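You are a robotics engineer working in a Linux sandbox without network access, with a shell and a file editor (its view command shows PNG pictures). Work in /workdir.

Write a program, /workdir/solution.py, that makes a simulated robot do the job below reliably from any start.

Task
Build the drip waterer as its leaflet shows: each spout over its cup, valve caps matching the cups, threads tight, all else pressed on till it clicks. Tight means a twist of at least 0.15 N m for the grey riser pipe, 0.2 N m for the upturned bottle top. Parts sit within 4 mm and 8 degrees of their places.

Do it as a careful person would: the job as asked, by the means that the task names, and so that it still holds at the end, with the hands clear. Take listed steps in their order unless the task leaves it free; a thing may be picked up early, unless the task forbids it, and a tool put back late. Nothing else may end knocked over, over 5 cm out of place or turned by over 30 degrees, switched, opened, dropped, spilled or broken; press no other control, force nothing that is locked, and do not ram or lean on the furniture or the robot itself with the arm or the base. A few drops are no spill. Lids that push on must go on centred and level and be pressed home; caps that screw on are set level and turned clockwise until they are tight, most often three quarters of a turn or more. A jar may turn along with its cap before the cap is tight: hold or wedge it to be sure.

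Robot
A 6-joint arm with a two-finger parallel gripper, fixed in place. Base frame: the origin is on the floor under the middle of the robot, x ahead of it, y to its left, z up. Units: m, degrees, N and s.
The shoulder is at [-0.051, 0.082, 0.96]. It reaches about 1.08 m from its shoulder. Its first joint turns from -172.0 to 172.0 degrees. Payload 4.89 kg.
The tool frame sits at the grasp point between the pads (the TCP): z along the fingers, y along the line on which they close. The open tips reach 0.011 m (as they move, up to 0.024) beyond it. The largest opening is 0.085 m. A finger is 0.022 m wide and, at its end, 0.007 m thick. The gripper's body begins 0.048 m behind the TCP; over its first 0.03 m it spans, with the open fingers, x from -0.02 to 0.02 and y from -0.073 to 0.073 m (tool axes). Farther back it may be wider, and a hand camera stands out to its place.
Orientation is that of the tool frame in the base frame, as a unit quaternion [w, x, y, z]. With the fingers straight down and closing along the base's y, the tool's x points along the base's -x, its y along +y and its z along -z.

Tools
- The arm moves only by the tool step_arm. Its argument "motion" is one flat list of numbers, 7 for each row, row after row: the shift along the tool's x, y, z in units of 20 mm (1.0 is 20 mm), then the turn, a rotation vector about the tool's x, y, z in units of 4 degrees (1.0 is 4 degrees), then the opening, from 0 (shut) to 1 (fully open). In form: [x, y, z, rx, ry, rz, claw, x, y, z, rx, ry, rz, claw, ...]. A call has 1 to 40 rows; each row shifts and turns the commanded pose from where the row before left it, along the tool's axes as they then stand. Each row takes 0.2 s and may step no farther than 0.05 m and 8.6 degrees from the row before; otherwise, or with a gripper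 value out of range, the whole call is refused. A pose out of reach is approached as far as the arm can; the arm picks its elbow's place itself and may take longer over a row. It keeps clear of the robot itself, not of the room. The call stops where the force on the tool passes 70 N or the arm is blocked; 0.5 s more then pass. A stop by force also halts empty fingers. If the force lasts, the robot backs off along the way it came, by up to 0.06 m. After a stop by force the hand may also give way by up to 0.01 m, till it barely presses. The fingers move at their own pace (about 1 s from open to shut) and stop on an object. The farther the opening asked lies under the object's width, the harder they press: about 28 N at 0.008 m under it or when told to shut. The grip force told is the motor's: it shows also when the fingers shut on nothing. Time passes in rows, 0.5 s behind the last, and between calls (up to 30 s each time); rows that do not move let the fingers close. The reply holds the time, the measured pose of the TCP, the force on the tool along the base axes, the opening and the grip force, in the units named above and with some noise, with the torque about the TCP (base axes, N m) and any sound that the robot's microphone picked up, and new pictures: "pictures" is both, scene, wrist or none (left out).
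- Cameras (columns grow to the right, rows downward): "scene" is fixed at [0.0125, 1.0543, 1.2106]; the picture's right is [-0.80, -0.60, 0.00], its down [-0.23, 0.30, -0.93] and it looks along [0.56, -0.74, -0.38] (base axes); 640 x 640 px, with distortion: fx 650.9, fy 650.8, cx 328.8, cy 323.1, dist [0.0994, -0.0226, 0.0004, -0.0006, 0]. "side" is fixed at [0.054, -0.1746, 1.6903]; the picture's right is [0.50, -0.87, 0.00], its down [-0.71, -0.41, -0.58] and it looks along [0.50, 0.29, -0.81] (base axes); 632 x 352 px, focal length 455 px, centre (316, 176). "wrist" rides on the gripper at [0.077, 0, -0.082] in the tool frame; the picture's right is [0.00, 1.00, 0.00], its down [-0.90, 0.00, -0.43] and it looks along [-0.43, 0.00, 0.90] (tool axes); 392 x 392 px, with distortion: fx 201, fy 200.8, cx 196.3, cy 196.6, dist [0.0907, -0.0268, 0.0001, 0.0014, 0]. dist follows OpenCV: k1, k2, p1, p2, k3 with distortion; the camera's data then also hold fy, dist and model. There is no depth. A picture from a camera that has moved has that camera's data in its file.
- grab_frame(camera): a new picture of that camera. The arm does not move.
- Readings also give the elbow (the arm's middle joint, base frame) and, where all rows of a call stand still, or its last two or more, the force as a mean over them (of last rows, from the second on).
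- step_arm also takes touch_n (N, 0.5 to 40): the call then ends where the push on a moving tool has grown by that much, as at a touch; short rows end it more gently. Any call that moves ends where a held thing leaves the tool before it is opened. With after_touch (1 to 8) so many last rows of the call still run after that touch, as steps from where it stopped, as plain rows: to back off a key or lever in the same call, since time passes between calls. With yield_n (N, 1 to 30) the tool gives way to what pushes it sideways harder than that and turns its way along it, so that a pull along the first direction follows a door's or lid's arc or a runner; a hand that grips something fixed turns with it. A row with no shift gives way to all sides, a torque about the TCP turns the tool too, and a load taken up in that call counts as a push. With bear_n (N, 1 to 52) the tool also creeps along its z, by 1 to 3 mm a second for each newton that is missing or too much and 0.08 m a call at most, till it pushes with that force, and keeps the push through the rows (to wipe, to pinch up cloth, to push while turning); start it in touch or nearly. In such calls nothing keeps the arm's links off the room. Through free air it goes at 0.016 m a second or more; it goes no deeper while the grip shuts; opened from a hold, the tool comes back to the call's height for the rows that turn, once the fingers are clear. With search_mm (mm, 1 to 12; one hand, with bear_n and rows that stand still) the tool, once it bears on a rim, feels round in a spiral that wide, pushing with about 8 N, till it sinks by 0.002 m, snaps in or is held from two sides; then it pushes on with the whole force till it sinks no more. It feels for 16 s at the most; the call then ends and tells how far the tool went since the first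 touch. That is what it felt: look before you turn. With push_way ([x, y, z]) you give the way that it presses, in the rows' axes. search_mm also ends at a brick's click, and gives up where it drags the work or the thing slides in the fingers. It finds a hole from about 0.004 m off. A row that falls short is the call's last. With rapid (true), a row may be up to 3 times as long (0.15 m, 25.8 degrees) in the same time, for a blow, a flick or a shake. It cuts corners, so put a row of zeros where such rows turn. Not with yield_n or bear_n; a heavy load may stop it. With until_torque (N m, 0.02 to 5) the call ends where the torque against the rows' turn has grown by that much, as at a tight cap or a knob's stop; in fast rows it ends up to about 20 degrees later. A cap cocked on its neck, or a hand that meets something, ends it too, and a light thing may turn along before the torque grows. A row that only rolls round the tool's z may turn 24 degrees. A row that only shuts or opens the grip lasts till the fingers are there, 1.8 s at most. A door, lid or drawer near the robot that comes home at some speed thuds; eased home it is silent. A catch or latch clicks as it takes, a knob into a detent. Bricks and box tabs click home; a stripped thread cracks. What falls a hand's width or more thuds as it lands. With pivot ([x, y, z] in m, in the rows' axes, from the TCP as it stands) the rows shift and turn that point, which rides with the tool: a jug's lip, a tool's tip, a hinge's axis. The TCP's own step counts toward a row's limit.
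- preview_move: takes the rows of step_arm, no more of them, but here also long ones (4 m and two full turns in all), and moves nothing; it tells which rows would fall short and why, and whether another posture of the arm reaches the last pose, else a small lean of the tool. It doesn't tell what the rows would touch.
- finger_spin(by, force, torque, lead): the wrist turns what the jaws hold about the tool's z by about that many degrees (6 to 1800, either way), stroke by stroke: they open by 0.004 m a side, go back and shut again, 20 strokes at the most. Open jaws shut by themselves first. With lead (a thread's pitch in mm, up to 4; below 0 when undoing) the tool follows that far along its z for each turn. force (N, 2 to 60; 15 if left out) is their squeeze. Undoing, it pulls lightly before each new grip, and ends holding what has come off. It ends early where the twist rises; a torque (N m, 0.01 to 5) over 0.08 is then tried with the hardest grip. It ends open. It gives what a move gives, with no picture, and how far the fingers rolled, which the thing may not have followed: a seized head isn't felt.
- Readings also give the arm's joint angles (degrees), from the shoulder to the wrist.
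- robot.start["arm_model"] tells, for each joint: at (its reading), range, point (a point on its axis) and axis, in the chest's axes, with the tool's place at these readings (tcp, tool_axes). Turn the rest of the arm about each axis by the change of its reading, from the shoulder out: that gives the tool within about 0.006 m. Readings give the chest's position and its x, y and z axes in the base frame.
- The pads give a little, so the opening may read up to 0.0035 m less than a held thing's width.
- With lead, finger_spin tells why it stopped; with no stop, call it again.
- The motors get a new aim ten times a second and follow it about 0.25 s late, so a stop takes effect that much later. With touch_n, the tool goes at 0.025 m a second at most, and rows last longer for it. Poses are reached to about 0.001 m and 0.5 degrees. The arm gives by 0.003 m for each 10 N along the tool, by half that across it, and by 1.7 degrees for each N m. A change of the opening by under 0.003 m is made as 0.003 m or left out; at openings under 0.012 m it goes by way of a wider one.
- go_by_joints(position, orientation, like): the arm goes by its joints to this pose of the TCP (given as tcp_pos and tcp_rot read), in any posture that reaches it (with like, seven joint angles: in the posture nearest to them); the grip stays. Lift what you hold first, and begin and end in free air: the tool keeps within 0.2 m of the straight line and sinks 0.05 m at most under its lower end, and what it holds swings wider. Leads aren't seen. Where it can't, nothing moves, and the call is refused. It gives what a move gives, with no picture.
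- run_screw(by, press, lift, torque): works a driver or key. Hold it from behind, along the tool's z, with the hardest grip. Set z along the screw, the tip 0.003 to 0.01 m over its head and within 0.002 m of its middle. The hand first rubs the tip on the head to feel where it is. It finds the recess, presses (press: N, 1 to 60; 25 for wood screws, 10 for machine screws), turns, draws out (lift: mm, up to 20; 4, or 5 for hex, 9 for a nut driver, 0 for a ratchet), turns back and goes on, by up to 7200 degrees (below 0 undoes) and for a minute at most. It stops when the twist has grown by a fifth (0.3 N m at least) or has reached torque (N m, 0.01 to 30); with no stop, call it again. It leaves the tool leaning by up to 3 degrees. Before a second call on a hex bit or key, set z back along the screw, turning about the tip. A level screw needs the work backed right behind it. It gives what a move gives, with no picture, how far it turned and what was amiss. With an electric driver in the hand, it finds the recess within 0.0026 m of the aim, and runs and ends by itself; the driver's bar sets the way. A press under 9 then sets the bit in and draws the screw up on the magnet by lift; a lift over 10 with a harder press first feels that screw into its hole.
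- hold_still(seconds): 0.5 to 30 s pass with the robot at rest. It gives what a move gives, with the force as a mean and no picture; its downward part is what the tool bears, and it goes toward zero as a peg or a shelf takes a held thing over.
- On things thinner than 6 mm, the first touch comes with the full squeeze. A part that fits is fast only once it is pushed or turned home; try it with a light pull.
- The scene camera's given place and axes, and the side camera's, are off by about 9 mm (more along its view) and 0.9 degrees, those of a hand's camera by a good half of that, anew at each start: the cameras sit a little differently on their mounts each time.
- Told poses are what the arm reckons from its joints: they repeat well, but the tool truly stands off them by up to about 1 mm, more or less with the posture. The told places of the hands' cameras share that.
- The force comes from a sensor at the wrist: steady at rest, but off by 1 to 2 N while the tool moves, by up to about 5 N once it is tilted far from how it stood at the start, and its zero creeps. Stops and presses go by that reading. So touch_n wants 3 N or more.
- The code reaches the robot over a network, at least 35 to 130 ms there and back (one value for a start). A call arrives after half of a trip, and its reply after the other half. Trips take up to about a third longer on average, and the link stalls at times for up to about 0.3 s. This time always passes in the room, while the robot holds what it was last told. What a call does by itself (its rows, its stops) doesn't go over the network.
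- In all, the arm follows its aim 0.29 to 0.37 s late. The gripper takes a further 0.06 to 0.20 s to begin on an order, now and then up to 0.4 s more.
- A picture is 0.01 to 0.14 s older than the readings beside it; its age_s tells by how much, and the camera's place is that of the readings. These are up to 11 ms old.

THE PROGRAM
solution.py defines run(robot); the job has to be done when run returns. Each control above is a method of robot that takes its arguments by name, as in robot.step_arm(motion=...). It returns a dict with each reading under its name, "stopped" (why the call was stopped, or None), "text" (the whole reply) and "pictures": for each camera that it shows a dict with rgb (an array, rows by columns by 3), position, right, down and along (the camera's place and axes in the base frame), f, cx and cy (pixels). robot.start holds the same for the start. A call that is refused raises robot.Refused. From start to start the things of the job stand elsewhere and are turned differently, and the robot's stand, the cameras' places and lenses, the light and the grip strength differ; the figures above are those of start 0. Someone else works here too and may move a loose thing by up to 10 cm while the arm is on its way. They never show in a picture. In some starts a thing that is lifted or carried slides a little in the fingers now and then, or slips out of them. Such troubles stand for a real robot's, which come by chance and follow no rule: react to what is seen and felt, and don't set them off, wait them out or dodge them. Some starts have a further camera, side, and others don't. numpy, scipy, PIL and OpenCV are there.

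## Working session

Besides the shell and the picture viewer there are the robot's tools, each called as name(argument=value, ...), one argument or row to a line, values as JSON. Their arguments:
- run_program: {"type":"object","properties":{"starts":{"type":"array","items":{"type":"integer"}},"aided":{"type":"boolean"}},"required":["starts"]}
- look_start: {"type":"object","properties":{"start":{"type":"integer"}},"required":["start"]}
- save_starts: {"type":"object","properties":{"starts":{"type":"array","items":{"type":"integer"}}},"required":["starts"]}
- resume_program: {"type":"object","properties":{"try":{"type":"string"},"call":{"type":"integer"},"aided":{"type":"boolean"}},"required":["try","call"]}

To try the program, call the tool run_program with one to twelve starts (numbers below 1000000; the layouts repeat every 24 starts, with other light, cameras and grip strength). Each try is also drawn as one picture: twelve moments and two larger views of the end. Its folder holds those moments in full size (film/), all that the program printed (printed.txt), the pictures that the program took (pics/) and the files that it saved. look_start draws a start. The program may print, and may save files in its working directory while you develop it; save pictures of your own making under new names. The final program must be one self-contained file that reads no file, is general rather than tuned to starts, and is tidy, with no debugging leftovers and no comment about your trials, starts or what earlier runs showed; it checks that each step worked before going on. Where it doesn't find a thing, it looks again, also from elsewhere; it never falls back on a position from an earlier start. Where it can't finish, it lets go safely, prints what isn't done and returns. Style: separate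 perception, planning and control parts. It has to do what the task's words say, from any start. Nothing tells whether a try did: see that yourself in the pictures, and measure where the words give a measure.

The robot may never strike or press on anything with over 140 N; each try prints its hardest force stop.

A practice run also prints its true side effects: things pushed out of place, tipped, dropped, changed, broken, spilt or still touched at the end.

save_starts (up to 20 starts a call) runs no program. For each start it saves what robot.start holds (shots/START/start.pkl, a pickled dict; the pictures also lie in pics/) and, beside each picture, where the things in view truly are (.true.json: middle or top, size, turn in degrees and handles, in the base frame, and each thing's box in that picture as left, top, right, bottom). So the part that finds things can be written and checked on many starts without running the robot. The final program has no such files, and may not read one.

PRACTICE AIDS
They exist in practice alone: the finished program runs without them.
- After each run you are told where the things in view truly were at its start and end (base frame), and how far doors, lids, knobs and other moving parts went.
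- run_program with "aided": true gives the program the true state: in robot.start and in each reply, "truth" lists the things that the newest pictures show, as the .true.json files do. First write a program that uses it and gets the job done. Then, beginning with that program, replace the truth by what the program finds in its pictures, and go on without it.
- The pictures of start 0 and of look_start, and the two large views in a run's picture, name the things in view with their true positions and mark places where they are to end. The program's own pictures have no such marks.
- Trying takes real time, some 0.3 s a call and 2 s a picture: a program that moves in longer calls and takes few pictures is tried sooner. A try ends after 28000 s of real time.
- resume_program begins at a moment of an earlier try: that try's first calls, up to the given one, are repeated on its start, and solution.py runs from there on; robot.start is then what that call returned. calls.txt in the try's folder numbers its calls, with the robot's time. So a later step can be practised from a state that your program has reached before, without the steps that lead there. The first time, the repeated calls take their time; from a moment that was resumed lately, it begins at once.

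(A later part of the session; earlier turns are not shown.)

```bash
cd /workdir && cat src/e_perceive.py src/e_scene.py
```

```text
class Thing:
    """A part or a piece of furniture, with its pose and how well the pictures bore that out."""

    def __init__(self, name, kind, place=None, joint=None, beneath=None):
        self.name, self.kind, self.place, self.joint, self.beneath = name, kind, place, joint, beneath
        self.pose, self.quality, self.fixed = None, 0.0, False

    @property
    def solids(self):
        return self.kind.solids.moved(self.pose)

    @property
    def centre(self):
        return apply(self.pose, self.kind.centre)


def visible(kind, pose, view, others, trace):
    """For each shape, what trace(shape, eye) gives, kept where the view shows it, in the model's frame."""
    back = inverse(pose)
    eye = apply(back, view.eye)
    screen = Solids.join([others, view.hand]).moved(back)
    found = []
    for shape in kind.shapes:
        columns = trace(shape, eye)
        keep = view.camera.inside(view.project(apply(pose, columns[0])))
        rest = Solids.join([screen, *(s.solids for s in kind.shapes if s is not shape)])
        keep[keep] = ~rest.hide(columns[0][keep] + 0.003 * unit(eye - columns[0][keep]), eye)
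        found.append([column[keep] for column in columns])
    return found


def outline(kind, pose, view, others):
    """The points of the outline that the view shows, with their tangents, weights and colours."""
    traced = visible(kind, pose, view, others, lambda shape, eye: shape.outline(eye))
    colours = np.repeat([shape.colour for shape in kind.shapes], [len(row[0]) for row in traced])
    points, tangents, weights = (np.concatenate(column) for column in zip(*traced))
    return [column[weights > 0] for column in (points, tangents, weights, colours)]


def skin(kind, pose, view, others):
    traced = visible(kind, pose, view, others, lambda shape, eye: [shape.skin(eye)])
    return [(shape.colour, points) for shape, (points,) in zip(kind.shapes, traced) if len(points)]


SLIDING = np.eye(6)[[0, 1, 5]]
LEVEL = np.eye(6)[[0, 1, 2, 5]]
FREE = np.eye(6)


def fit(kind, pose, views, others, freedom, reaches=(3, 2, 1.5), calibrate=False, by_colour=False):
    """Moves the model, by the twists in freedom about its centre, till its outline lies on the pictures' edges.

    With calibrate the correction of the camera's mount is fitted along with it, helped by the open fingertips.
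    With by_colour the borders of the model's colours stand in for the edges: less exact, but found from afar.
    """
    camera, count = views[0].camera, len(freedom) + 6 * calibrate
    stiffness = np.r_[np.abs(freedom) @ [1e4, 1e4, 1e4, 10, 10, 10], [1e4, 1e4, 1e4, 1e3, 1e3, 1e3] * calibrate]

    def changed(x):
        centre = shift(*apply(pose, kind.centre))
        moved = centre @ twist(x[:len(freedom)] @ freedom) @ inverse(centre) @ pose
        return moved, camera.correction @ twist(x[len(freedom):]) if calibrate else camera.correction

    def misses(x):
        moved, correction = changed(x)
        frames = [view.told @ correction for view, *_ in found]
        frames = [inverse(frame) @ (view.tool if points is tips else moved) for frame, (view, points, *_) in zip(frames, found)]
        return np.concatenate([((camera.pixels(apply(frame, points)) - edge) * normal).sum(axis=1)
                               for frame, (_, points, edge, normal, _) in zip(frames, found)])

    traced, traced_at, (tips, tip_runs) = None, pose, fingertip_edges()
    for reach in reaches:
        if traced is None or gap(pose, traced_at)[0] > 0.004 or gap(pose, traced_at)[1] > 3:
            traced, traced_at = [(view, *outline(kind, pose, view, others)) for view in views], pose
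        found = []
        for view, points, tangents, weights, colours in traced:
            if len(points):
                placed = apply(pose, points), tangents @ pose[:3, :3].T, reach
                edge, normal, _, strength = view.borders(*placed, colours) if by_colour else view.edges(*placed)
                found.append((view, points, edge, normal, weights * strength))
            if calibrate and reach <= 4:
                edge, normal, _, strength = view.edges(apply(view.tool, tips), tip_runs @ view.tool[:3, :3].T, reach)
                found.append((view, tips, edge, normal, 0.5 * strength))
        if not found:
            break
        miss, x = misses(np.zeros(count)), np.zeros(count)
        slopes = np.stack([(misses(step) - miss) / 1e-5 for step in np.eye(count) * 1e-5], axis=1)
        trust = np.concatenate([row[-1] for row in found]) * (np.abs(slopes).max(axis=1) < 1e5)
        for scale in reach * np.array([1, 0.6, 0.4, 0.25, 0.2, 0.2]):
            weight = trust / (1 + ((miss + slopes @ x) / scale) ** 2)
            x = -np.linalg.solve(slopes.T @ (slopes * weight[:, None]) + np.diag(stiffness), slopes.T @ (weight * miss))
        pose, camera.correction = changed(x)
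    return pose


def agreement(kind, pose, views, others):
    """The share of the outline that lies on edges, the share of the skin in its colour, and how much shows."""
    edge_sum = edge_count = colour_sum = colour_count = 0.0
    for view in views:
        points, tangents, weights, _ = outline(kind, pose, view, others)
        if len(points):
            _, _, offset, strength = view.edges(apply(pose, points), tangents @ pose[:3, :3].T, 3)
            edge_sum += weights @ (np.minimum(2 * strength, 1) * np.exp(-(offset / 1.2) ** 2))
            edge_count += weights.sum()
        for colour, points in skin(kind, pose, view, others):
            colour_sum += view.likeness(colour, view.project(apply(pose, points))).sum()
            colour_count += len(points)
    return edge_sum / (edge_count + 1e-9), colour_sum / (colour_count + 1e-9), edge_count


def apart(kind, pose, other):
    """How far two poses of a part differ at its ends."""
    ends = np.r_[[(0, 0, 0), kind.top * Z], kind.spheres[:, :3] * ([0, 0, 1] if kind.symmetric else 1)]
    return np.linalg.norm(apply(pose, ends) - apply(other, ends), axis=1).max()


class PlanView:
    """Maps of where a colour lies at a given height, fused from several views."""

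    def __init__(self, views, low, high, cell):
        self.views, self.cell, self.sighted, self.shares = views, cell, {}, {}
        axes = (np.arange(a, b, cell) for a, b in zip(low, high))
        self.grid = np.stack(np.meshgrid(*axes, [0.0], indexing="ij"), axis=-1)[:, :, 0]

    def sightings(self, z):
        """For each view the cells that it shows, their pixels and their weights."""
        if z not in self.sighted:
            points, rows = self.grid + z * Z, []
            for view in self.views:
                pixels = view.project(points).astype(np.float32)
                seen = view.camera.inside(pixels) & (sample(view.camera.past_hand(view.opening_mm), pixels) > 0.99)
                if seen.any():
                    distance = np.linalg.norm(view.eye - points[seen], axis=1)
                    rows.append((view, seen, pixels[seen], (view.eye[2] - z) ** 2 / distance ** 4))
            self.sighted = {z: rows}
        return self.sighted[z]

    def share(self, colour, z):
        if (colour, z) not in self.shares:
            total, weights = np.zeros((2, *self.grid.shape[:2]), np.float32)
            for view, seen, pixels, weight in self.sightings(z):
                total[seen] += weight * view.likeness(colour, pixels)
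                weights[seen] += weight
            self.shares[colour, z] = total / (weights + 1e-6)
        return self.shares[colour, z]

    def slim_share(self, colour, z, width):
        """The same without the patches that are too broad for a thing of that width."""
        if (colour, z, width) not in self.shares:
            size = int((1.3 * width + 0.015) / self.cell) | 1
            self.shares[colour, z, width] = cv2.morphologyEx(self.share(colour, z), cv2.MORPH_TOPHAT, np.ones((size, size)))
        return self.shares[colour, z, width]

    def matches(self, kind, pose, layers, level):
        """A map of how well the model, so turned and on a face at that level, fits the colours."""
        reach = np.ceil((kind.radius + 0.015) / self.cell)
        steps = np.arange(-reach, reach + 1) * self.cell
        window = np.stack(np.meshgrid(steps, steps, [0.0], indexing="ij"), axis=-1).reshape(-1, 3)
        score = 1.0
        for colour, height in layers:
            distance = kind.colours[colour].moved(pose).distance(window + height * Z).reshape(len(steps), -1)
            inside, around = distance < 0.001, (distance > 0.006) & (distance < 0.015)
            kernel = inside / inside.sum() - 0.8 * around / around.sum()
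            slim = self.slim_share(colour, level + height, kind.width)
            response = cv2.filter2D(slim, -1, kernel, borderType=cv2.BORDER_CONSTANT)
            score = score * np.maximum(response, 0) ** (1 / len(layers))
        return score

    def candidates(self, kind, level, taken, count):
        """The scores and the resting poses that fit the colours best, the best first."""
        found = []
        for rest, layers, yaw_step in (row for row in kind.rests if row[1]):
            poses = [turn(Z, yaw) @ rest for yaw in np.arange(0, 360, yaw_step)]
            scores = np.array([self.matches(kind, pose, layers, level) for pose in poses])
            best = scores.max(axis=0)
            cells = best > 0.08
            best[cells] *= taken.distance(self.grid[cells] + (level + layers[0][1]) * Z) > 0
            peaks = (best == cv2.dilate(best, np.ones((9, 9)))) & (best > 0.08)
            for i, j in np.argwhere(peaks)[np.argsort(-best[peaks])[:count]]:
                k = scores[:, i, j].argmax()
                for pose in [poses[k], poses[k - len(poses) // 2]][:len(poses)]:
                    found.append((best[i, j], shift(*self.grid[i, j] + level * Z) @ pose))
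        return sorted(found, key=lambda row: -row[0])

    def volumes(self, kind, level, taken):
        """For each colour of the model, how surely it fills the cells over the table that are not taken."""
        layers = []
        for z in level + np.arange(0, 0.13, self.cell):
            shares = np.array([self.slim_share(colour, z, kind.width) for colour in kind.colours]) ** 2
            cells = shares.max(axis=0) > 0.1
            near = taken.only(np.abs(taken.poses[:, 2, 3] - z) < taken.halves.max(axis=1) + 0.005)
            shares[:, cells] *= near.distance(self.grid[cells] + z * Z) > 0.002
            layers.append(shares)
            self.shares.clear()
        return np.stack(layers, axis=-1)

    def tumbled(self, kind, level, taken, count):
        """The same for any attitude and height: the best of many random guesses, each improved step by step."""
        volumes, origin = self.volumes(kind, level, taken), self.grid[0, 0] + level * Z
        clouds = [shape.solids.spheres()[:, :3] - kind.centre for shape in kind.shapes]
        clouds = [cloud[::len(cloud) // 16 + 1] for cloud in clouds]
        points, sizes = np.concatenate(clouds), [len(cloud) for cloud in clouds]
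        colours = np.repeat([list(kind.colours).index(shape.colour) for shape in kind.shapes], sizes)
        weights = np.repeat(np.array(sizes) ** -0.5, sizes)
        random = np.random.default_rng(0)

        def scores(turns, centres):
            cells = np.rint((points @ turns.transpose(0, 2, 1) + centres[:, None] - origin) / self.cell).astype(int)
            within = np.clip(cells, 0, np.array(volumes.shape[1:]) - 1)
            values = volumes[(colours, *within.transpose(2, 0, 1))] * (cells == within).all(axis=2) - (cells[..., 2] < 0)
            return values @ weights / weights.sum()

        def jitter(number, spread):
            return Rotation.from_rotvec(random.normal(0, 1, (number, 3)) * spread).as_matrix()

        main, number = np.bincount(colours).argmax(), 30000
        odds = volumes[main].ravel().astype(float) ** 3 + 1e-12
        anchors = np.unravel_index(random.choice(len(odds), number, p=odds / odds.sum()), volumes.shape[1:])
        rests = np.array([rest[:3, :3] for rest, _, _ in kind.rests])
        turns = jitter(number, 9 * Z) @ jitter(number, random.choice([0.1, 0.1, 2], (number, 1))) @ random.choice(rests, number)
        arms = np.einsum("nij,nj->ni", turns, random.choice(points[colours == main], number))
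        centres = origin + np.transpose(anchors) * self.cell - arms
        best = np.argsort(-scores(turns, centres))[:300]
        for spread in np.geomspace(1, 0.15, 10):
            turns, centres = np.repeat(turns[best], 24, axis=0), np.repeat(centres[best], 24, axis=0)
            spreads = spread * (np.arange(len(turns)) % 24 > 0)[:, None]
            turns, centres = jitter(len(turns), 0.15 * spreads) @ turns, centres + random.normal(0, 0.004, centres.shape) * spreads
            values = scores(turns, centres)
            best = values.reshape(-1, 24).argmax(axis=1) + np.arange(0, len(turns), 24)
        found = []
        for i in best[np.argsort(-values[best])]:
            pose = np.eye(4)
            pose[:3] = np.c_[turns[i], centres[i] - turns[i] @ kind.centre]
            if len(found) < count and values[i] > 0.1 and all(apart(kind, pose, other) > 0.02 for _, other in found):
                found.append((values[i], pose))
        return found


def turned_to_handle(kind, pose, views, others):
    """The cup's pose, turned to where its handle stands out from its body."""
    body, handle = Solids.join(shape.solids for shape in kind.shapes[:-1]).grown(0.001).moved(pose), kind.shapes[-1]
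    poses = [pose @ turn(Z, yaw) for yaw in range(0, 360, 4)]
    points = np.concatenate([apply(turned, handle.points) for turned in poses])
    total, count = np.zeros((2, len(points)))
    for view in views:
        pixels = view.project(points)
        seen = view.camera.inside(pixels) & ~body.hide(points + 0.1 * unit(points - view.eye), view.eye)
        seen &= ~Solids.join([others, view.hand]).hide(points, view.eye)
        total += seen * view.likeness(handle.colour, pixels)
        count += seen
    return poses[np.argmax(total.reshape(len(poses), -1).sum(axis=1) / (count.reshape(len(poses), -1).sum(axis=1) + 4))]


def hole_down(kind, pose, views, others):
    """The cap's pose, turned over if its dark hole shows at the wrong end."""
    def darkness(end):
        total, count = 0.02, 0.1
        spots = apply(end, Lathe.spin(np.repeat([[0.0012, 0], [0.0078, 0]], 8, axis=0), np.arange(16) * np.pi / 4))
        for view in views:
            facing, pixels = -end[:3, 2] @ unit(view.eye - end[:3, 3]), view.project(spots)
            hidden = Solids.join([others, view.hand]).hide(spots + 0.003 * unit(view.eye - spots), view.eye)
            if facing > 0.2 and view.camera.inside(pixels).all() and not hidden.any():
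                middle, ring = np.median(sample(view.image, pixels).mean(axis=1).reshape(2, 8), axis=1)
                total, count = total + facing * (1 - middle / (ring + 1)), count + facing
        return total / count

    DEBUG("ends", round(darkness(pose), 2), round(darkness(pose @ shift(z=kind.top) @ FLIP), 2))
    return max(pose, pose @ shift(z=kind.top) @ FLIP, key=darkness)


class Scene:
    """What is known of the table and of the things on it."""

    def __init__(self):
        self.base, self.rack = Thing("base", BASE), Thing("spout rack", RACK)
        self.block, self.leaflet = Thing("block", BLOCK), Thing("leaflet", LEAFLET)
        self.parts = [Thing(*step) for step in leaflet_steps()]
        self.things = [self.base, self.leaflet, self.rack, self.block, *self.parts]
        self.level, self.low, self.high = 0.0, None, None

    @property
    def room(self):
        """The table, and the wall behind it with its window sill."""
        (x0, y0), (x1, y1), z = self.low, self.high, self.level
        return Solids.join([cuboid((x0, x1), (y0, y1), (z - 0.1, z)), cuboid((x1, x1 + 0.1), (-2, 2), (0, z + 0.2)),
                            cuboid((x1 + 0.02, x1 + 0.1), (-2, 2), (0, 2)),
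                            cuboid((x1 - 0.046, x1 + 0.1), (-2, 2), (z + 0.175, z + 0.213))])

    def solids(self, *without):
        return Solids.join(thing.solids for thing in self.things if thing.pose is not None and thing not in without)

    def goal(self, part):
        return self.base.pose @ part.place

    def is_seated(self, part):
        """Whether the part is on its seat, though it may not be home yet."""
        off = inverse(self.goal(part)) @ part.pose
        turned = angle_between(off[:3, 2], Z) if part.kind.symmetric else gap(off, np.eye(4))[1]
        return np.hypot(*off[:2, 3]) < 0.003 and -0.003 < off[2, 3] < part.joint.play + 0.001 and turned < 7

    def find_table(self, views, levels):
        """Takes the level at which the views agree best about the table, and the table's extent there."""
        plan = PlanView(views, (-0.1, -1.0), (1.3, 1.3), 0.01)

        def blur(z):
            share = plan.share("table", z)[sum(row[1].astype(int) for row in plan.sightings(z)) > 1]
            return (share @ (1 - share) + 1) / (share.sum() + 1)

        self.level = min(levels, key=blur)
        mask = cv2.morphologyEx(np.uint8(plan.share("table", self.level) > 0.5), cv2.MORPH_OPEN, np.ones((3, 3)))
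        count, labels, stats, _ = cv2.connectedComponentsWithStats(mask)
        if count > 1:
            cells = plan.grid[labels == 1 + stats[1:, cv2.CC_STAT_AREA].argmax()][:, :2]
            self.low, self.high = cells.min(axis=0) - 0.005, cells.max(axis=0) + 0.005
        return count > 1

    def plan_view(self, views, cell, around=None, reach=0.0):
        low, high = (self.low, self.high) if around is None else (around[:2] - reach, around[:2] + reach)
        return PlanView(views, np.maximum(low, self.low), np.minimum(high, self.high), cell)

    def views_of(self, thing, pose, views, count=5):
        """The nearest views that show the thing at that pose."""
        centre, others = apply(pose, thing.kind.centre[None]), self.solids(thing)

        def shows(view):
            return (view.camera.inside(view.project(centre))[0]
                    and not Solids.join([others, view.hand]).hide(centre + 0.02 * unit(view.eye - centre), view.eye)[0])

        return sorted(filter(shows, views), key=lambda view: np.linalg.norm(view.eye - centre))[:count]

    def quality(self, thing, pose, views):
        edges, colours, amount = agreement(thing.kind, pose, views, self.solids(thing))
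        return edges * np.sqrt(colours) * amount / (amount + 5)

    def try_pose(self, thing, pose, views, freedom=SLIDING):
        """Fits the thing from that pose on; gives the fit's quality, the pose and the views used."""
        kind, others = thing.kind, self.solids(thing)
        if not views:
            return 0.0, pose, views
        if kind is not SPOUT:
            reaches = (10, 8, 6, 4) if freedom is FREE or thing.joint is None else (6, 4)
            pose = fit(kind, pose, views, others, freedom, reaches, by_colour=True)
        pose = fit(kind, pose, views, others, freedom, (4, 3, 2, 1.5) if kind is SPOUT else (3, 2, 1.5))
        if thing.name.endswith("cup"):
            pose = fit(kind, turned_to_handle(kind, pose, views, others), views, others, freedom, (2, 1.5))
        return self.quality(thing, pose, views), pose, views

    def attitudes(self, cap, pose):
        """The ways in which a cap could rest there, for it looks much alike in all of them."""
        x, y, z = apply(pose, cap.kind.centre)
        level = self.level if z < self.level + 0.017 else z - cap.kind.centre[2]
        (upright, _, _), (lying, _, _) = cap.kind.rests
        return [flat(x, y, level) @ upright, *(flat(x, y, level, yaw) @ lying for yaw in range(0, 180, 30))]

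    def refine(self, thing, pose, views, fallen=False):
        """Like try_pose, for a thing that may also lie propped up on something, or anyhow if it may have fallen."""
        kind, is_cap = thing.kind, thing.name.endswith("cap")
        starts = self.attitudes(thing, pose) if is_cap and fallen else [pose]
        row = max((self.try_pose(thing, start, views) for start in starts), key=lambda row: row[0])
        at_rest = any(abs(row[1][2, 2] - rest[2, 2]) < 1e-6 for rest in (UPRIGHT, *(rest for rest, _, _ in kind.rests)))
        if kind.grips and (fallen or kind in (BOTTLE, PIPE, STRAINER)):
            quality, propped, _ = self.try_pose(thing, row[1] if is_cap else pose, views, FREE)
            lowest = (apply(propped, kind.spheres[:, :3])[:, 2] - kind.spheres[:, 3]).min()
            margin = 0.1 if 8 < angle_between(propped[:3, 2], Z) < 45 else 0.04
            clearly = quality > row[0] + margin and apart(kind, row[1], propped) > 0.003
            if lowest > self.level - 0.003 and (clearly or not at_rest):
                row = quality, propped, views
        return (row[0], hole_down(kind, row[1], views, self.solids(thing)), views) if is_cap and fallen else row

    def search(self, thing, plan, empty=(), tries=6, fallen=False):
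        """The best fit among the places where the colours suit the thing, but for those known to be empty."""
        taken = Solids.join([self.solids(thing), *empty])
        best = 0.0, None, []
        for method in (plan.candidates, plan.tumbled)[:1 + fallen]:
            found = method(thing.kind, self.level, taken, tries)
            for score, pose in found[:tries]:
                if best[0] > thing.kind.sure + 0.1 and score < 0.75 * found[0][0]:
                    break
                row = self.refine(thing, pose, self.views_of(thing, pose, plan.views), fallen)
                DEBUG("  tried", method.__name__, round(score, 2), round(row[0], 2), row[1][:3, 2:].T.round(3).tolist()) if STATE.get("verbose") else 0
                best = max(best, row, key=lambda row: row[0])
        return best

    def is_on_rack(self, part):
        return part.kind is SPOUT and not part.fixed and part.pose is not None and self.rack.pose is not None \
            and any(apart(SPOUT, part.pose, along(peg[:3, 3], Z) @ turn(Z, heading(part.pose[:3, 0]))) < 0.008
                    for peg in pegs_of(self.rack.pose))

    def settle(self, thing, row, least=0.25):
        """Takes a fit that is good enough as the thing's pose; the base and the rack take their parts along."""
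        quality, pose = row[:2]
        if quality <= least:
            return False
        if thing is self.rack and thing.pose is not None:
            pose = min(pose, pose @ RACK_TURNED, key=lambda option: gap(option, thing.pose)[1])
        for part in self.parts:
            if thing is self.base and part.fixed or thing is self.rack and self.is_on_rack(part):
                part.pose = pose @ inverse(thing.pose) @ part.pose
        thing.quality, thing.pose = quality, pose
        return True

    def find_base(self, views):
        self.find_table(views, self.level + np.arange(-0.06, 0.061, 0.01))
        _, pose, near = self.search(self.base, self.plan_view(views, 0.006), tries=2)
        if pose is None:
            return False
        pose = fit(BASE, pose, near, Solids(), LEVEL, (10, 8, 6, 4, 3, 2, 1.5), calibrate=True)
        self.level = pose[2, 3]
        return self.settle(self.base, (self.quality(self.base, pose, near), pose))

    def calibrate(self, views):
        """Fits the base and the camera's mount together; the base also gives the table's true level."""
        near = self.views_of(self.base, self.base.pose, views, 12)
        pose = fit(BASE, self.base.pose, near, self.solids(self.base), LEVEL, (6, 4, 4, 3, 2, 1.5, 1.5), calibrate=True)
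        self.settle(self.base, (self.quality(self.base, pose, near), pose), 0)
        self.find_table(views, [pose[2, 3]])

    def find_things(self, views):
        """Finds the large things first, since they hide the small ones."""
        coarse, fine = self.plan_view(views, 0.006), self.plan_view(views, 0.003)
        loose = sorted((part for part in self.parts if part.kind is not SPOUT), key=lambda part: -part.kind.radius)
        for thing in (self.leaflet, self.rack, self.block, *loose):
            found = self.settle(thing, self.search(thing, coarse if thing.kind.radius > 0.05 else fine))
            if found and thing is self.rack:
                self.find_spouts(views)
        DEBUG("survey", [(t.name, round(t.quality, 2), ERR(t, t.pose)) for t in self.things])

    def find_spouts(self, views):
        """The spouts stand on the pegs of the rack, which looks much the same from either side without them."""
        spouts = [part for part in self.parts if part.kind is SPOUT]
        racks = [self.rack.pose, self.rack.pose @ RACK_TURNED]
        self.rack.pose = None
        rows = [[self.try_pose(spouts[0], peg, self.views_of(spouts[0], peg, views)) for peg in pegs_of(rack)]
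                for rack in racks]
        side = np.argmax([sum(row[0] for row in pegs) for pegs in rows])
        self.rack.pose = racks[side]
        for spout, row in zip(spouts, rows[side]):
            self.settle(spout, row, 0.15)

    def checked(self, thing, view):
        """The thing's pose with the small correction that one view can give, or None if the view shows it gone."""
        others = self.solids(thing)
        freedom = SLIDING if thing.kind is BASE or thing.pose[2, 2] < 0.9 else SLIDING[:2]
        if agreement(thing.kind, thing.pose, [view], others)[2] < 15:
            return thing.pose
        pose = fit(thing.kind, thing.pose, [view], others, freedom, (4, 3, 2, 1.5))
        before, after = self.quality(thing, thing.pose, [view]), self.quality(thing, pose, [view])
        moved = np.linalg.norm(apply(pose, thing.kind.centre) - thing.centre)
        DEBUG("checked", round(before, 2), round(after, 2), round(moved * 1000, 1))
        if moved < 0.0015 and after > max(before + (0 if thing.kind is BASE else 0.1), 0.25):
            return pose
        return thing.pose if before > max(after - 0.15, 0.2) or (after > 0.25 and moved < 0.003) else None

    def in_hand(self, part, hold, view):
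        """The pose of the held part, which may have slid or swung between the pads."""
        expected = view.tool @ hold
        DEBUG("in hand", round(self.quality(part, expected, [view]), 2), ERR(part, expected))
        return expected
```

```bash
cd /workdir && cat src/f_plan.py src/g_control.py
```

```text
# ======================================================================================
# Planning
# ======================================================================================

HOVER, BACK_OFF, LIFT = 0.04, 0.06, 0.03
CARRY_HEIGHT, TRAVEL_HEIGHT, RELEASE = 0.09, 0.13, 0.010
STROKE_STEP, MOST_TURNING = 8, 2200


def cheapest(options, *stages):
    """Yields (cost, option) by rising cost. Each stage adds to the cost, and is reckoned only when needed."""
    heap = sorted((cost, index, 0, option) for index, (cost, option) in enumerate(options))
    while heap:
        cost, index, stage, option = heapq.heappop(heap)
        if stage == len(stages):
            yield cost, option
        elif (cost := cost + stages[stage](option)) < np.inf:
            heapq.heappush(heap, (cost, index, stage + 1, option))


def raised(pose, height):
    return shift(z=height) @ pose


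def line(a, b, step=0.025):
    distance, angle = gap(a, b)
    count = int(max(distance / step, angle / 7)) + 1
    return [blend(a, b, (i + 1) / count) for i in range(count)]


def swing(a, b):
    """A path round the robot's first joint that turns the tool as evenly moving joints would."""
    qa, qb = joints_for(a), joints_for(b)
    if qa is None or qb is None:
        return None
    start, end = (np.array([heading(p), np.hypot(*p[:2]), p[2]]) for p in (a[:3, 3] - SHOULDER, b[:3, 3] - SHOULDER))

    def poses(count):
        path = []
        for share in np.arange(1, count + 1) / count:
            bearing, radius, z = start + share * (end - start)
            pose = arm_frames(qa + share * (qb - qa))[-1]
            pose[:3, 3] = SHOULDER + apply(turn(Z, bearing), [radius, 0, z])
            path.append(pose)
        return path

    rough = [a, *poses(8)]
    largest = np.max([gap(p, q) for p, q in zip(rough, rough[1:])], axis=0)
    return poses(int(8 * max(largest / [0.032, 7.5])) + 1)


class Space:
    """Tells how far the robot, with what it carries, keeps from the obstacles."""

    def __init__(self, obstacles, opening, part=None, hold=None):
        self.obstacles, self.spheres = obstacles, hand_spheres(round(opening * 1000))
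        if part is not None:
            self.spheres = np.r_[self.spheres, np.c_[apply(hold, part.kind.spheres[:, :3]), part.kind.spheres[:, 3]]]

    def hand_gaps(self, tool):
        near = self.obstacles.near(apply(tool, -0.05 * Z), 0.22)
        return (near.distances(apply(tool, self.spheres[:, :3])) - self.spheres[:, 3]).min(axis=1)

    def gaps(self, tool):
        """The gaps to the obstacles near the hand and the arm's least gap; negative if out of reach."""
        q = joints_for(tool)
        if q is None:
            return np.array([-1.0])
        arm = arm_spheres(q)
        return np.r_[self.hand_gaps(tool), (self.obstacles.distance(arm[:, :3]) - arm[:, 3]).min() - 0.005]

    def crowding(self, *tools):
        """A cost that grows as the gaps shrink, and is infinite where the robot does not fit."""
        cost = 0.0
        for tool in tools:
            gaps = self.gaps(tool)
            if gaps.min() < 0.0015:
                return np.inf
            cost += (np.maximum(1 - gaps / 0.014, 0) ** 2).sum()
        return cost

    def is_clear(self, path, margin):
        return path is not None and all(self.gaps(tool).min() > margin for tool in path)

    def routes(self, start, end, floor):
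        """Clear paths that rise, swing above the floor and come down again, the lowest first."""
        margins = [min(0.012, self.gaps(pose).min() - 0.002) for pose in (start, end)]
        if gap(start, end)[0] < 0.05 and self.is_clear(swing(start, end), min(margins)):
            yield swing(start, end)
        lows = [pose[2, 3] + floor - (apply(pose, self.spheres[:, :3])[:, 2] - self.spheres[:, 3]).min()
                for pose in (start, end)]
        for rise, pull in sorted(itertools.product((0, 0.03, 0.06, 0.1, 0.15, 0.21, 0.27), (0, 0.06, 0.14, 0.25)), key=sum):
            vias = []
            for pose, low in zip((start, end), lows):
                out = (pose[:3, 3] - SHOULDER) * [1, 1, 0]
                inward = -unit(out) * np.clip(np.linalg.norm(out) - 0.5, -pull / 2, pull)
                vias.append(shift(*inward + max(low + rise - pose[2, 3], 0) * Z) @ pose)
            up, across, down = line(start, vias[0]), swing(*vias), line(vias[1], end)
            if self.is_clear(across, min(0.012, max(min(margins), 0.004))) and self.is_clear(up, margins[0]) \
                    and self.is_clear(down, margins[1]):
                yield [*up, vias[0], *across, vias[1], *down]


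class Grasp:
    """A way to hold a part: the tool's pose in the part's frame, and the openings of the fingers."""

    def __init__(self, height, width, depth, play, bearing, lean):
        self.key, self.bearing, self.lean = (height, depth, play, lean), bearing, lean
        self.width, self.opening = width, min(width + 2 * play, MAX_OPENING)
        self.tool = shift(z=height) @ turn(Z, bearing) @ FLIP @ turn(Y, lean) @ shift(z=depth - tip_reach(width))

    def fits(self, kind):
        """Whether nothing but the pads comes near the part itself."""
        return all(Space(kind.solids, opening).hand_gaps(self.tool).min() > 0.0014
                   for opening in (self.width + 0.008, self.opening))


def posture_cost(tool):
    """Upright hands with the wrist in mid range are the most exact."""
    q = joints_for(tool)
    return (angle_between(tool[:3, 2], -Z) / 45) ** 2 + 0.3 * (q[5] / 170) ** 2 + max(25 - q[2], 0) / 20


class Planner:
    """Chooses viewpoints, grasps and places in the scene as it is known."""

    def __init__(self, scene):
        self.scene = scene

    def obstacles(self, *without):
        return Solids.join([self.scene.room, self.scene.solids(*without)])

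    def viewpoints(self, thing, target, distance, yaw, pitch):
        """Tool poses from which the camera sees the target, those nearest to the wish first."""
        space, screen = Space(self.obstacles(), MAX_OPENING), self.obstacles(thing)
        sight = apply(turn(Y, -12), Z)
        wishes = itertools.product(range(-180, 180, 20), range(-45, 31, 15), (0, 0.04, 0.1))
        for turned, pitched, farther in sorted(wishes, key=lambda w: abs(w[0]) + abs(w[1] - pitch) * 1.5 + 400 * w[2]):
            facing = turn(Z, heading(target - SHOULDER) + yaw + turned) @ FLIP @ turn(Y, pitched)
            tool = shift(*target - apply(facing, CAMERA_MOUNT[:3, 3] + (distance + farther) * sight)) @ facing
            eye = apply(tool, CAMERA_MOUNT[:3, 3])
            if space.gaps(tool).min() > 0.02 and not screen.hide(target[None] + 0.03 * unit(eye - target), eye)[0]:
                yield tool

    def grasps(self, part, pose):
        """The grasps of the part at that pose that the arm can reach from above, with their costs."""
        upright = pose[2, 2] > 0.9
        first = 0 if upright else heading(pose[2, :3])
        leans = (0, 12, 24, 36, 50) if upright else (35, 45, 55, 70, 90, 110, 125, 145, 180)
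        bearings = range(0, 360, 15) if upright else [b + turned for b in (0, 180) for turned in (0, -8, 8, -16, 16, -24, 24)]
        for (rank, grip), lean, bearing, play in itertools.product(
                enumerate(part.kind.grips), {*leans, *(-lean for lean in leans)}, bearings, (0.008, 0.004)):
            grasp = Grasp(*grip, play, first + bearing, lean)
            tool = pose @ grasp.tool
            if tool[2, 2] < -0.5 and joints_for(tool) is not None:
                yield 0.2 * rank + 0.8 * (play < 0.008) + posture_cost(tool) + 3 * abs(tool[2, 1]), grasp

    def settings(self, part, goal, hold, opening):
        """The tool poses that set the held part at its goal, with their costs, the best first."""
        obstacles = self.obstacles(part)
        hand, loaded = Space(obstacles, opening), Space(obstacles, opening, part, hold)
        tools = [goal @ turn(Z, spin) @ inverse(hold) for spin in (range(0, 360, 15) if part.kind.symmetric else [0])]
        return cheapest(((posture_cost(tool) + 3 * abs(tool[2, 1]), tool) for tool in tools
                         if tool[2, 2] < -0.4 and joints_for(tool) is not None),
                        lambda tool: hand.crowding(tool, tool @ shift(z=-BACK_OFF)) + loaded.crowding(raised(tool, HOVER)))

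    def picks(self, part, pose, *stages):
        """The grasps that can take the part from that pose, the best first; the stages add further costs."""
        obstacles = self.obstacles(part)

        def approach(grasp):
            return Space(obstacles, grasp.opening).crowding(pose @ grasp.tool, pose @ grasp.tool @ shift(z=-BACK_OFF))

        def lift(grasp):
            if not grasp.fits(part.kind):
                return np.inf
            return Space(obstacles, grasp.width).crowding(pose @ grasp.tool, raised(pose @ grasp.tool, LIFT))

        return cheapest(self.grasps(part, pose), *stages[:-1], approach, lift, *stages[-1:])

    def transfers(self, part, pose, goal):
        """The grasps that can take the part from the pose to the goal, the best first."""
        costs = {}

        def least(grasp):
            return (grasp.lean / 45) ** 2 if goal[2, 2] > 0.9 else 0.0

        def setting(grasp):
            key = grasp.key if part.kind.symmetric else (grasp.key, grasp.bearing)
            if key not in costs:
                costs[key] = next(self.settings(part, goal, inverse(grasp.tool), grasp.width + RELEASE), [np.inf])[0]
            return costs[key] - least(grasp)

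        return self.picks(part, pose, lambda grasp: least(grasp) if least(grasp) < 2.2 else np.inf, setting)

    def free_spots(self, part):
        """Points of the table that are far from other things and easy to reach, the best first."""
        scene = self.scene
        points = PlanView([], scene.low + 0.07, scene.high - 0.07, 0.02).grid.reshape(-1, 3) + scene.level * Z
        room = np.minimum(scene.solids(part).distance(points + 0.01 * Z), 0.13)
        costs = -room + 0.25 * np.abs(np.linalg.norm((points - SHOULDER)[:, :2], axis=1) - 0.6)
        costs += 0.03 * np.linalg.norm(points - scene.base.centre, axis=1)
        spots = []
        for index in np.argsort(costs):
            if room[index] > part.kind.radius + 0.012 and all(np.linalg.norm(points[index] - spot) > 0.08 for spot in spots):
                spots.append(points[index])
        return spots[:4]

    def resting_places(self, part):
        """Poses in which the part can be left on free spots of the table."""
        for spot, (rest, _, _) in itertools.product(self.free_spots(part), part.kind.rests):
            yaws = [0] if part.kind.symmetric and rest[2, 2] > 0.9 else (0, 180, 90, -90, 45, -45, 135, -135)
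            for yaw in yaws if rest[2, 3] < 0.005 or rest[2, 2] < 0.9 else ():
                yield flat(*spot, heading(spot - SHOULDER) + yaw) @ rest

    def stopovers(self, part, goal):
        """Poses on the table at which a part that can't go straight to its goal can be taken anew."""
        for pose in itertools.islice(self.resting_places(part), 14) if next(self.picks(part, part.pose), None) else ():
            if next(self.transfers(part, part.pose, pose), None) and next(self.transfers(part, pose, goal), None):
                yield pose

    def pressings(self, part):
        """Tool poses with the shut fingertips on the top of the part, the best first."""
        space = Space(self.obstacles(part), 0)
        tools = [part.pose @ Grasp(part.kind.top, 0, 0, 0, bearing, lean).tool
                 for bearing in range(0, 360, 15) for lean in (0, -10, 10)]
        return cheapest(((posture_cost(tool) + 20 * (1 + tool[2, 2]), tool) for tool in tools if joints_for(tool) is not None),
                        lambda tool: space.crowding(tool, raised(tool, 0.02)))

    def strokes(self, part):
        """The longest run of tool poses that turns the part clockwise about its own axis, and their opening."""
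        width = part.kind.grips[0][1]
        best, opening = [], width + 0.018
        space = Space(self.obstacles(part), opening)
        upright = shift(*part.pose[:3, 3])
        for lean in (0, 15, -15, 30, -30, 45, -45):
            tools = [upright @ Grasp(part.kind.top - 0.025, width, 0.012, 0, -bearing, lean).tool
                     for bearing in range(0, 360, STROKE_STEP)]
            rolls = [joints_for(tool)[5] if space.gaps(tool).min() > 0.006 else None for tool in tools]
            run = []
            for i in list(range(len(tools))) * 2:
                joined = rolls[i] is not None and rolls[i - 1] is not None and abs(rolls[i] - rolls[i - 1]) < 90
                run = run + [tools[i]] if joined else []
                best = max(best, run[:38], key=len)
            if len(best) * STROKE_STEP >= 100 - abs(lean):
                break
        return best, opening


# ======================================================================================
# Control
# ======================================================================================

class Trouble(Exception):
    """A step did not work as planned; the job looks again and tries anew."""


class Arm:
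    """The robot's controls in terms of poses. It tracks the commanded pose, to which rows are relative."""

    def __init__(self, robot):
        self.robot, self.reading = robot, robot.start
        self.offsets = []
        self.note_offset(robot.start["pictures"]["wrist"])
        self.aim, self.asked, self.sounds = self.pose, MAX_OPENING, []

    def note_offset(self, picture):
        """The told place of the camera gives the tool's place more finely than its own reading."""
        tool = told_pose(picture) @ inverse(CAMERA_MOUNT)
        self.offsets.append(tool[:3, 3] - self.reading["tcp_pos"])

    @property
    def pose(self):
        w, x, y, z = self.reading["tcp_rot"]
        pose = shift(*(self.reading["tcp_pos"] + np.median(self.offsets, axis=0)))
        pose[:3, :3] = Rotation.from_quat([x, y, z, w]).as_matrix()
        return pose

    @property
    def opening(self):
        return float(np.clip(self.reading["opening"], 0, MAX_OPENING))

    @property
    def clicked(self):
        """Whether a click was heard since the sounds were cleared, and nothing came off after it."""
        return [sound for sound in self.sounds if sound in ("snap", "pop")][-1:] == ["snap"]

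    def rows(self, poses):
        steps = [inverse(a) @ b for a, b in zip([self.aim, *poses], poses)]
        return [float(v) for step in steps
                for v in (*step[:3, 3] / 0.02, *rotation_vector(step) / 4, self.asked / MAX_OPENING)]

    def send(self, poses, **options):
        """One call of at most 40 rows; tells whether it ran to its end."""
        try:
            self.reading = self.robot.step_arm(motion=self.rows(poses), **options)
        except self.robot.Refused as refusal:
            raise Trouble(f"the move was refused ({refusal})") from refusal
        text = self.reading["text"]
        self.sounds += [sound for line in text.splitlines() if line.startswith("heard")
                        for sound in ("snap", "pop", "thud", "crack") if sound in line]
        finished = not self.reading["stopped"] and "out of reach" not in text
        if not finished or "bear_n" in options:
            self.aim = self.pose
        else:
            self.aim = poses[-1] if options else blend(poses[-1], self.pose, 0.25)
        return finished

    def follow(self, poses, **options):
        return all(self.send(poses[i:i + 40], **options) for i in range(0, len(poses), 40))

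    def reaches(self, poses):
        """Asks the robot whether it can follow the poses without meeting itself."""
        sparse = poses[::-max(2, -(-len(poses) // 40))][::-1]
        try:
            return "fall short" not in self.robot.preview_move(motion=self.rows(sparse))["text"]
        except self.robot.Refused:
            return True

    def grip(self, opening):
        self.asked = float(np.clip(opening, 0, MAX_OPENING))
        self.send([self.aim])
        return self.opening

    def photograph(self):
        picture = self.robot.grab_frame(camera="wrist")["pictures"]["wrist"]
        self.note_offset(picture)
        return picture
```

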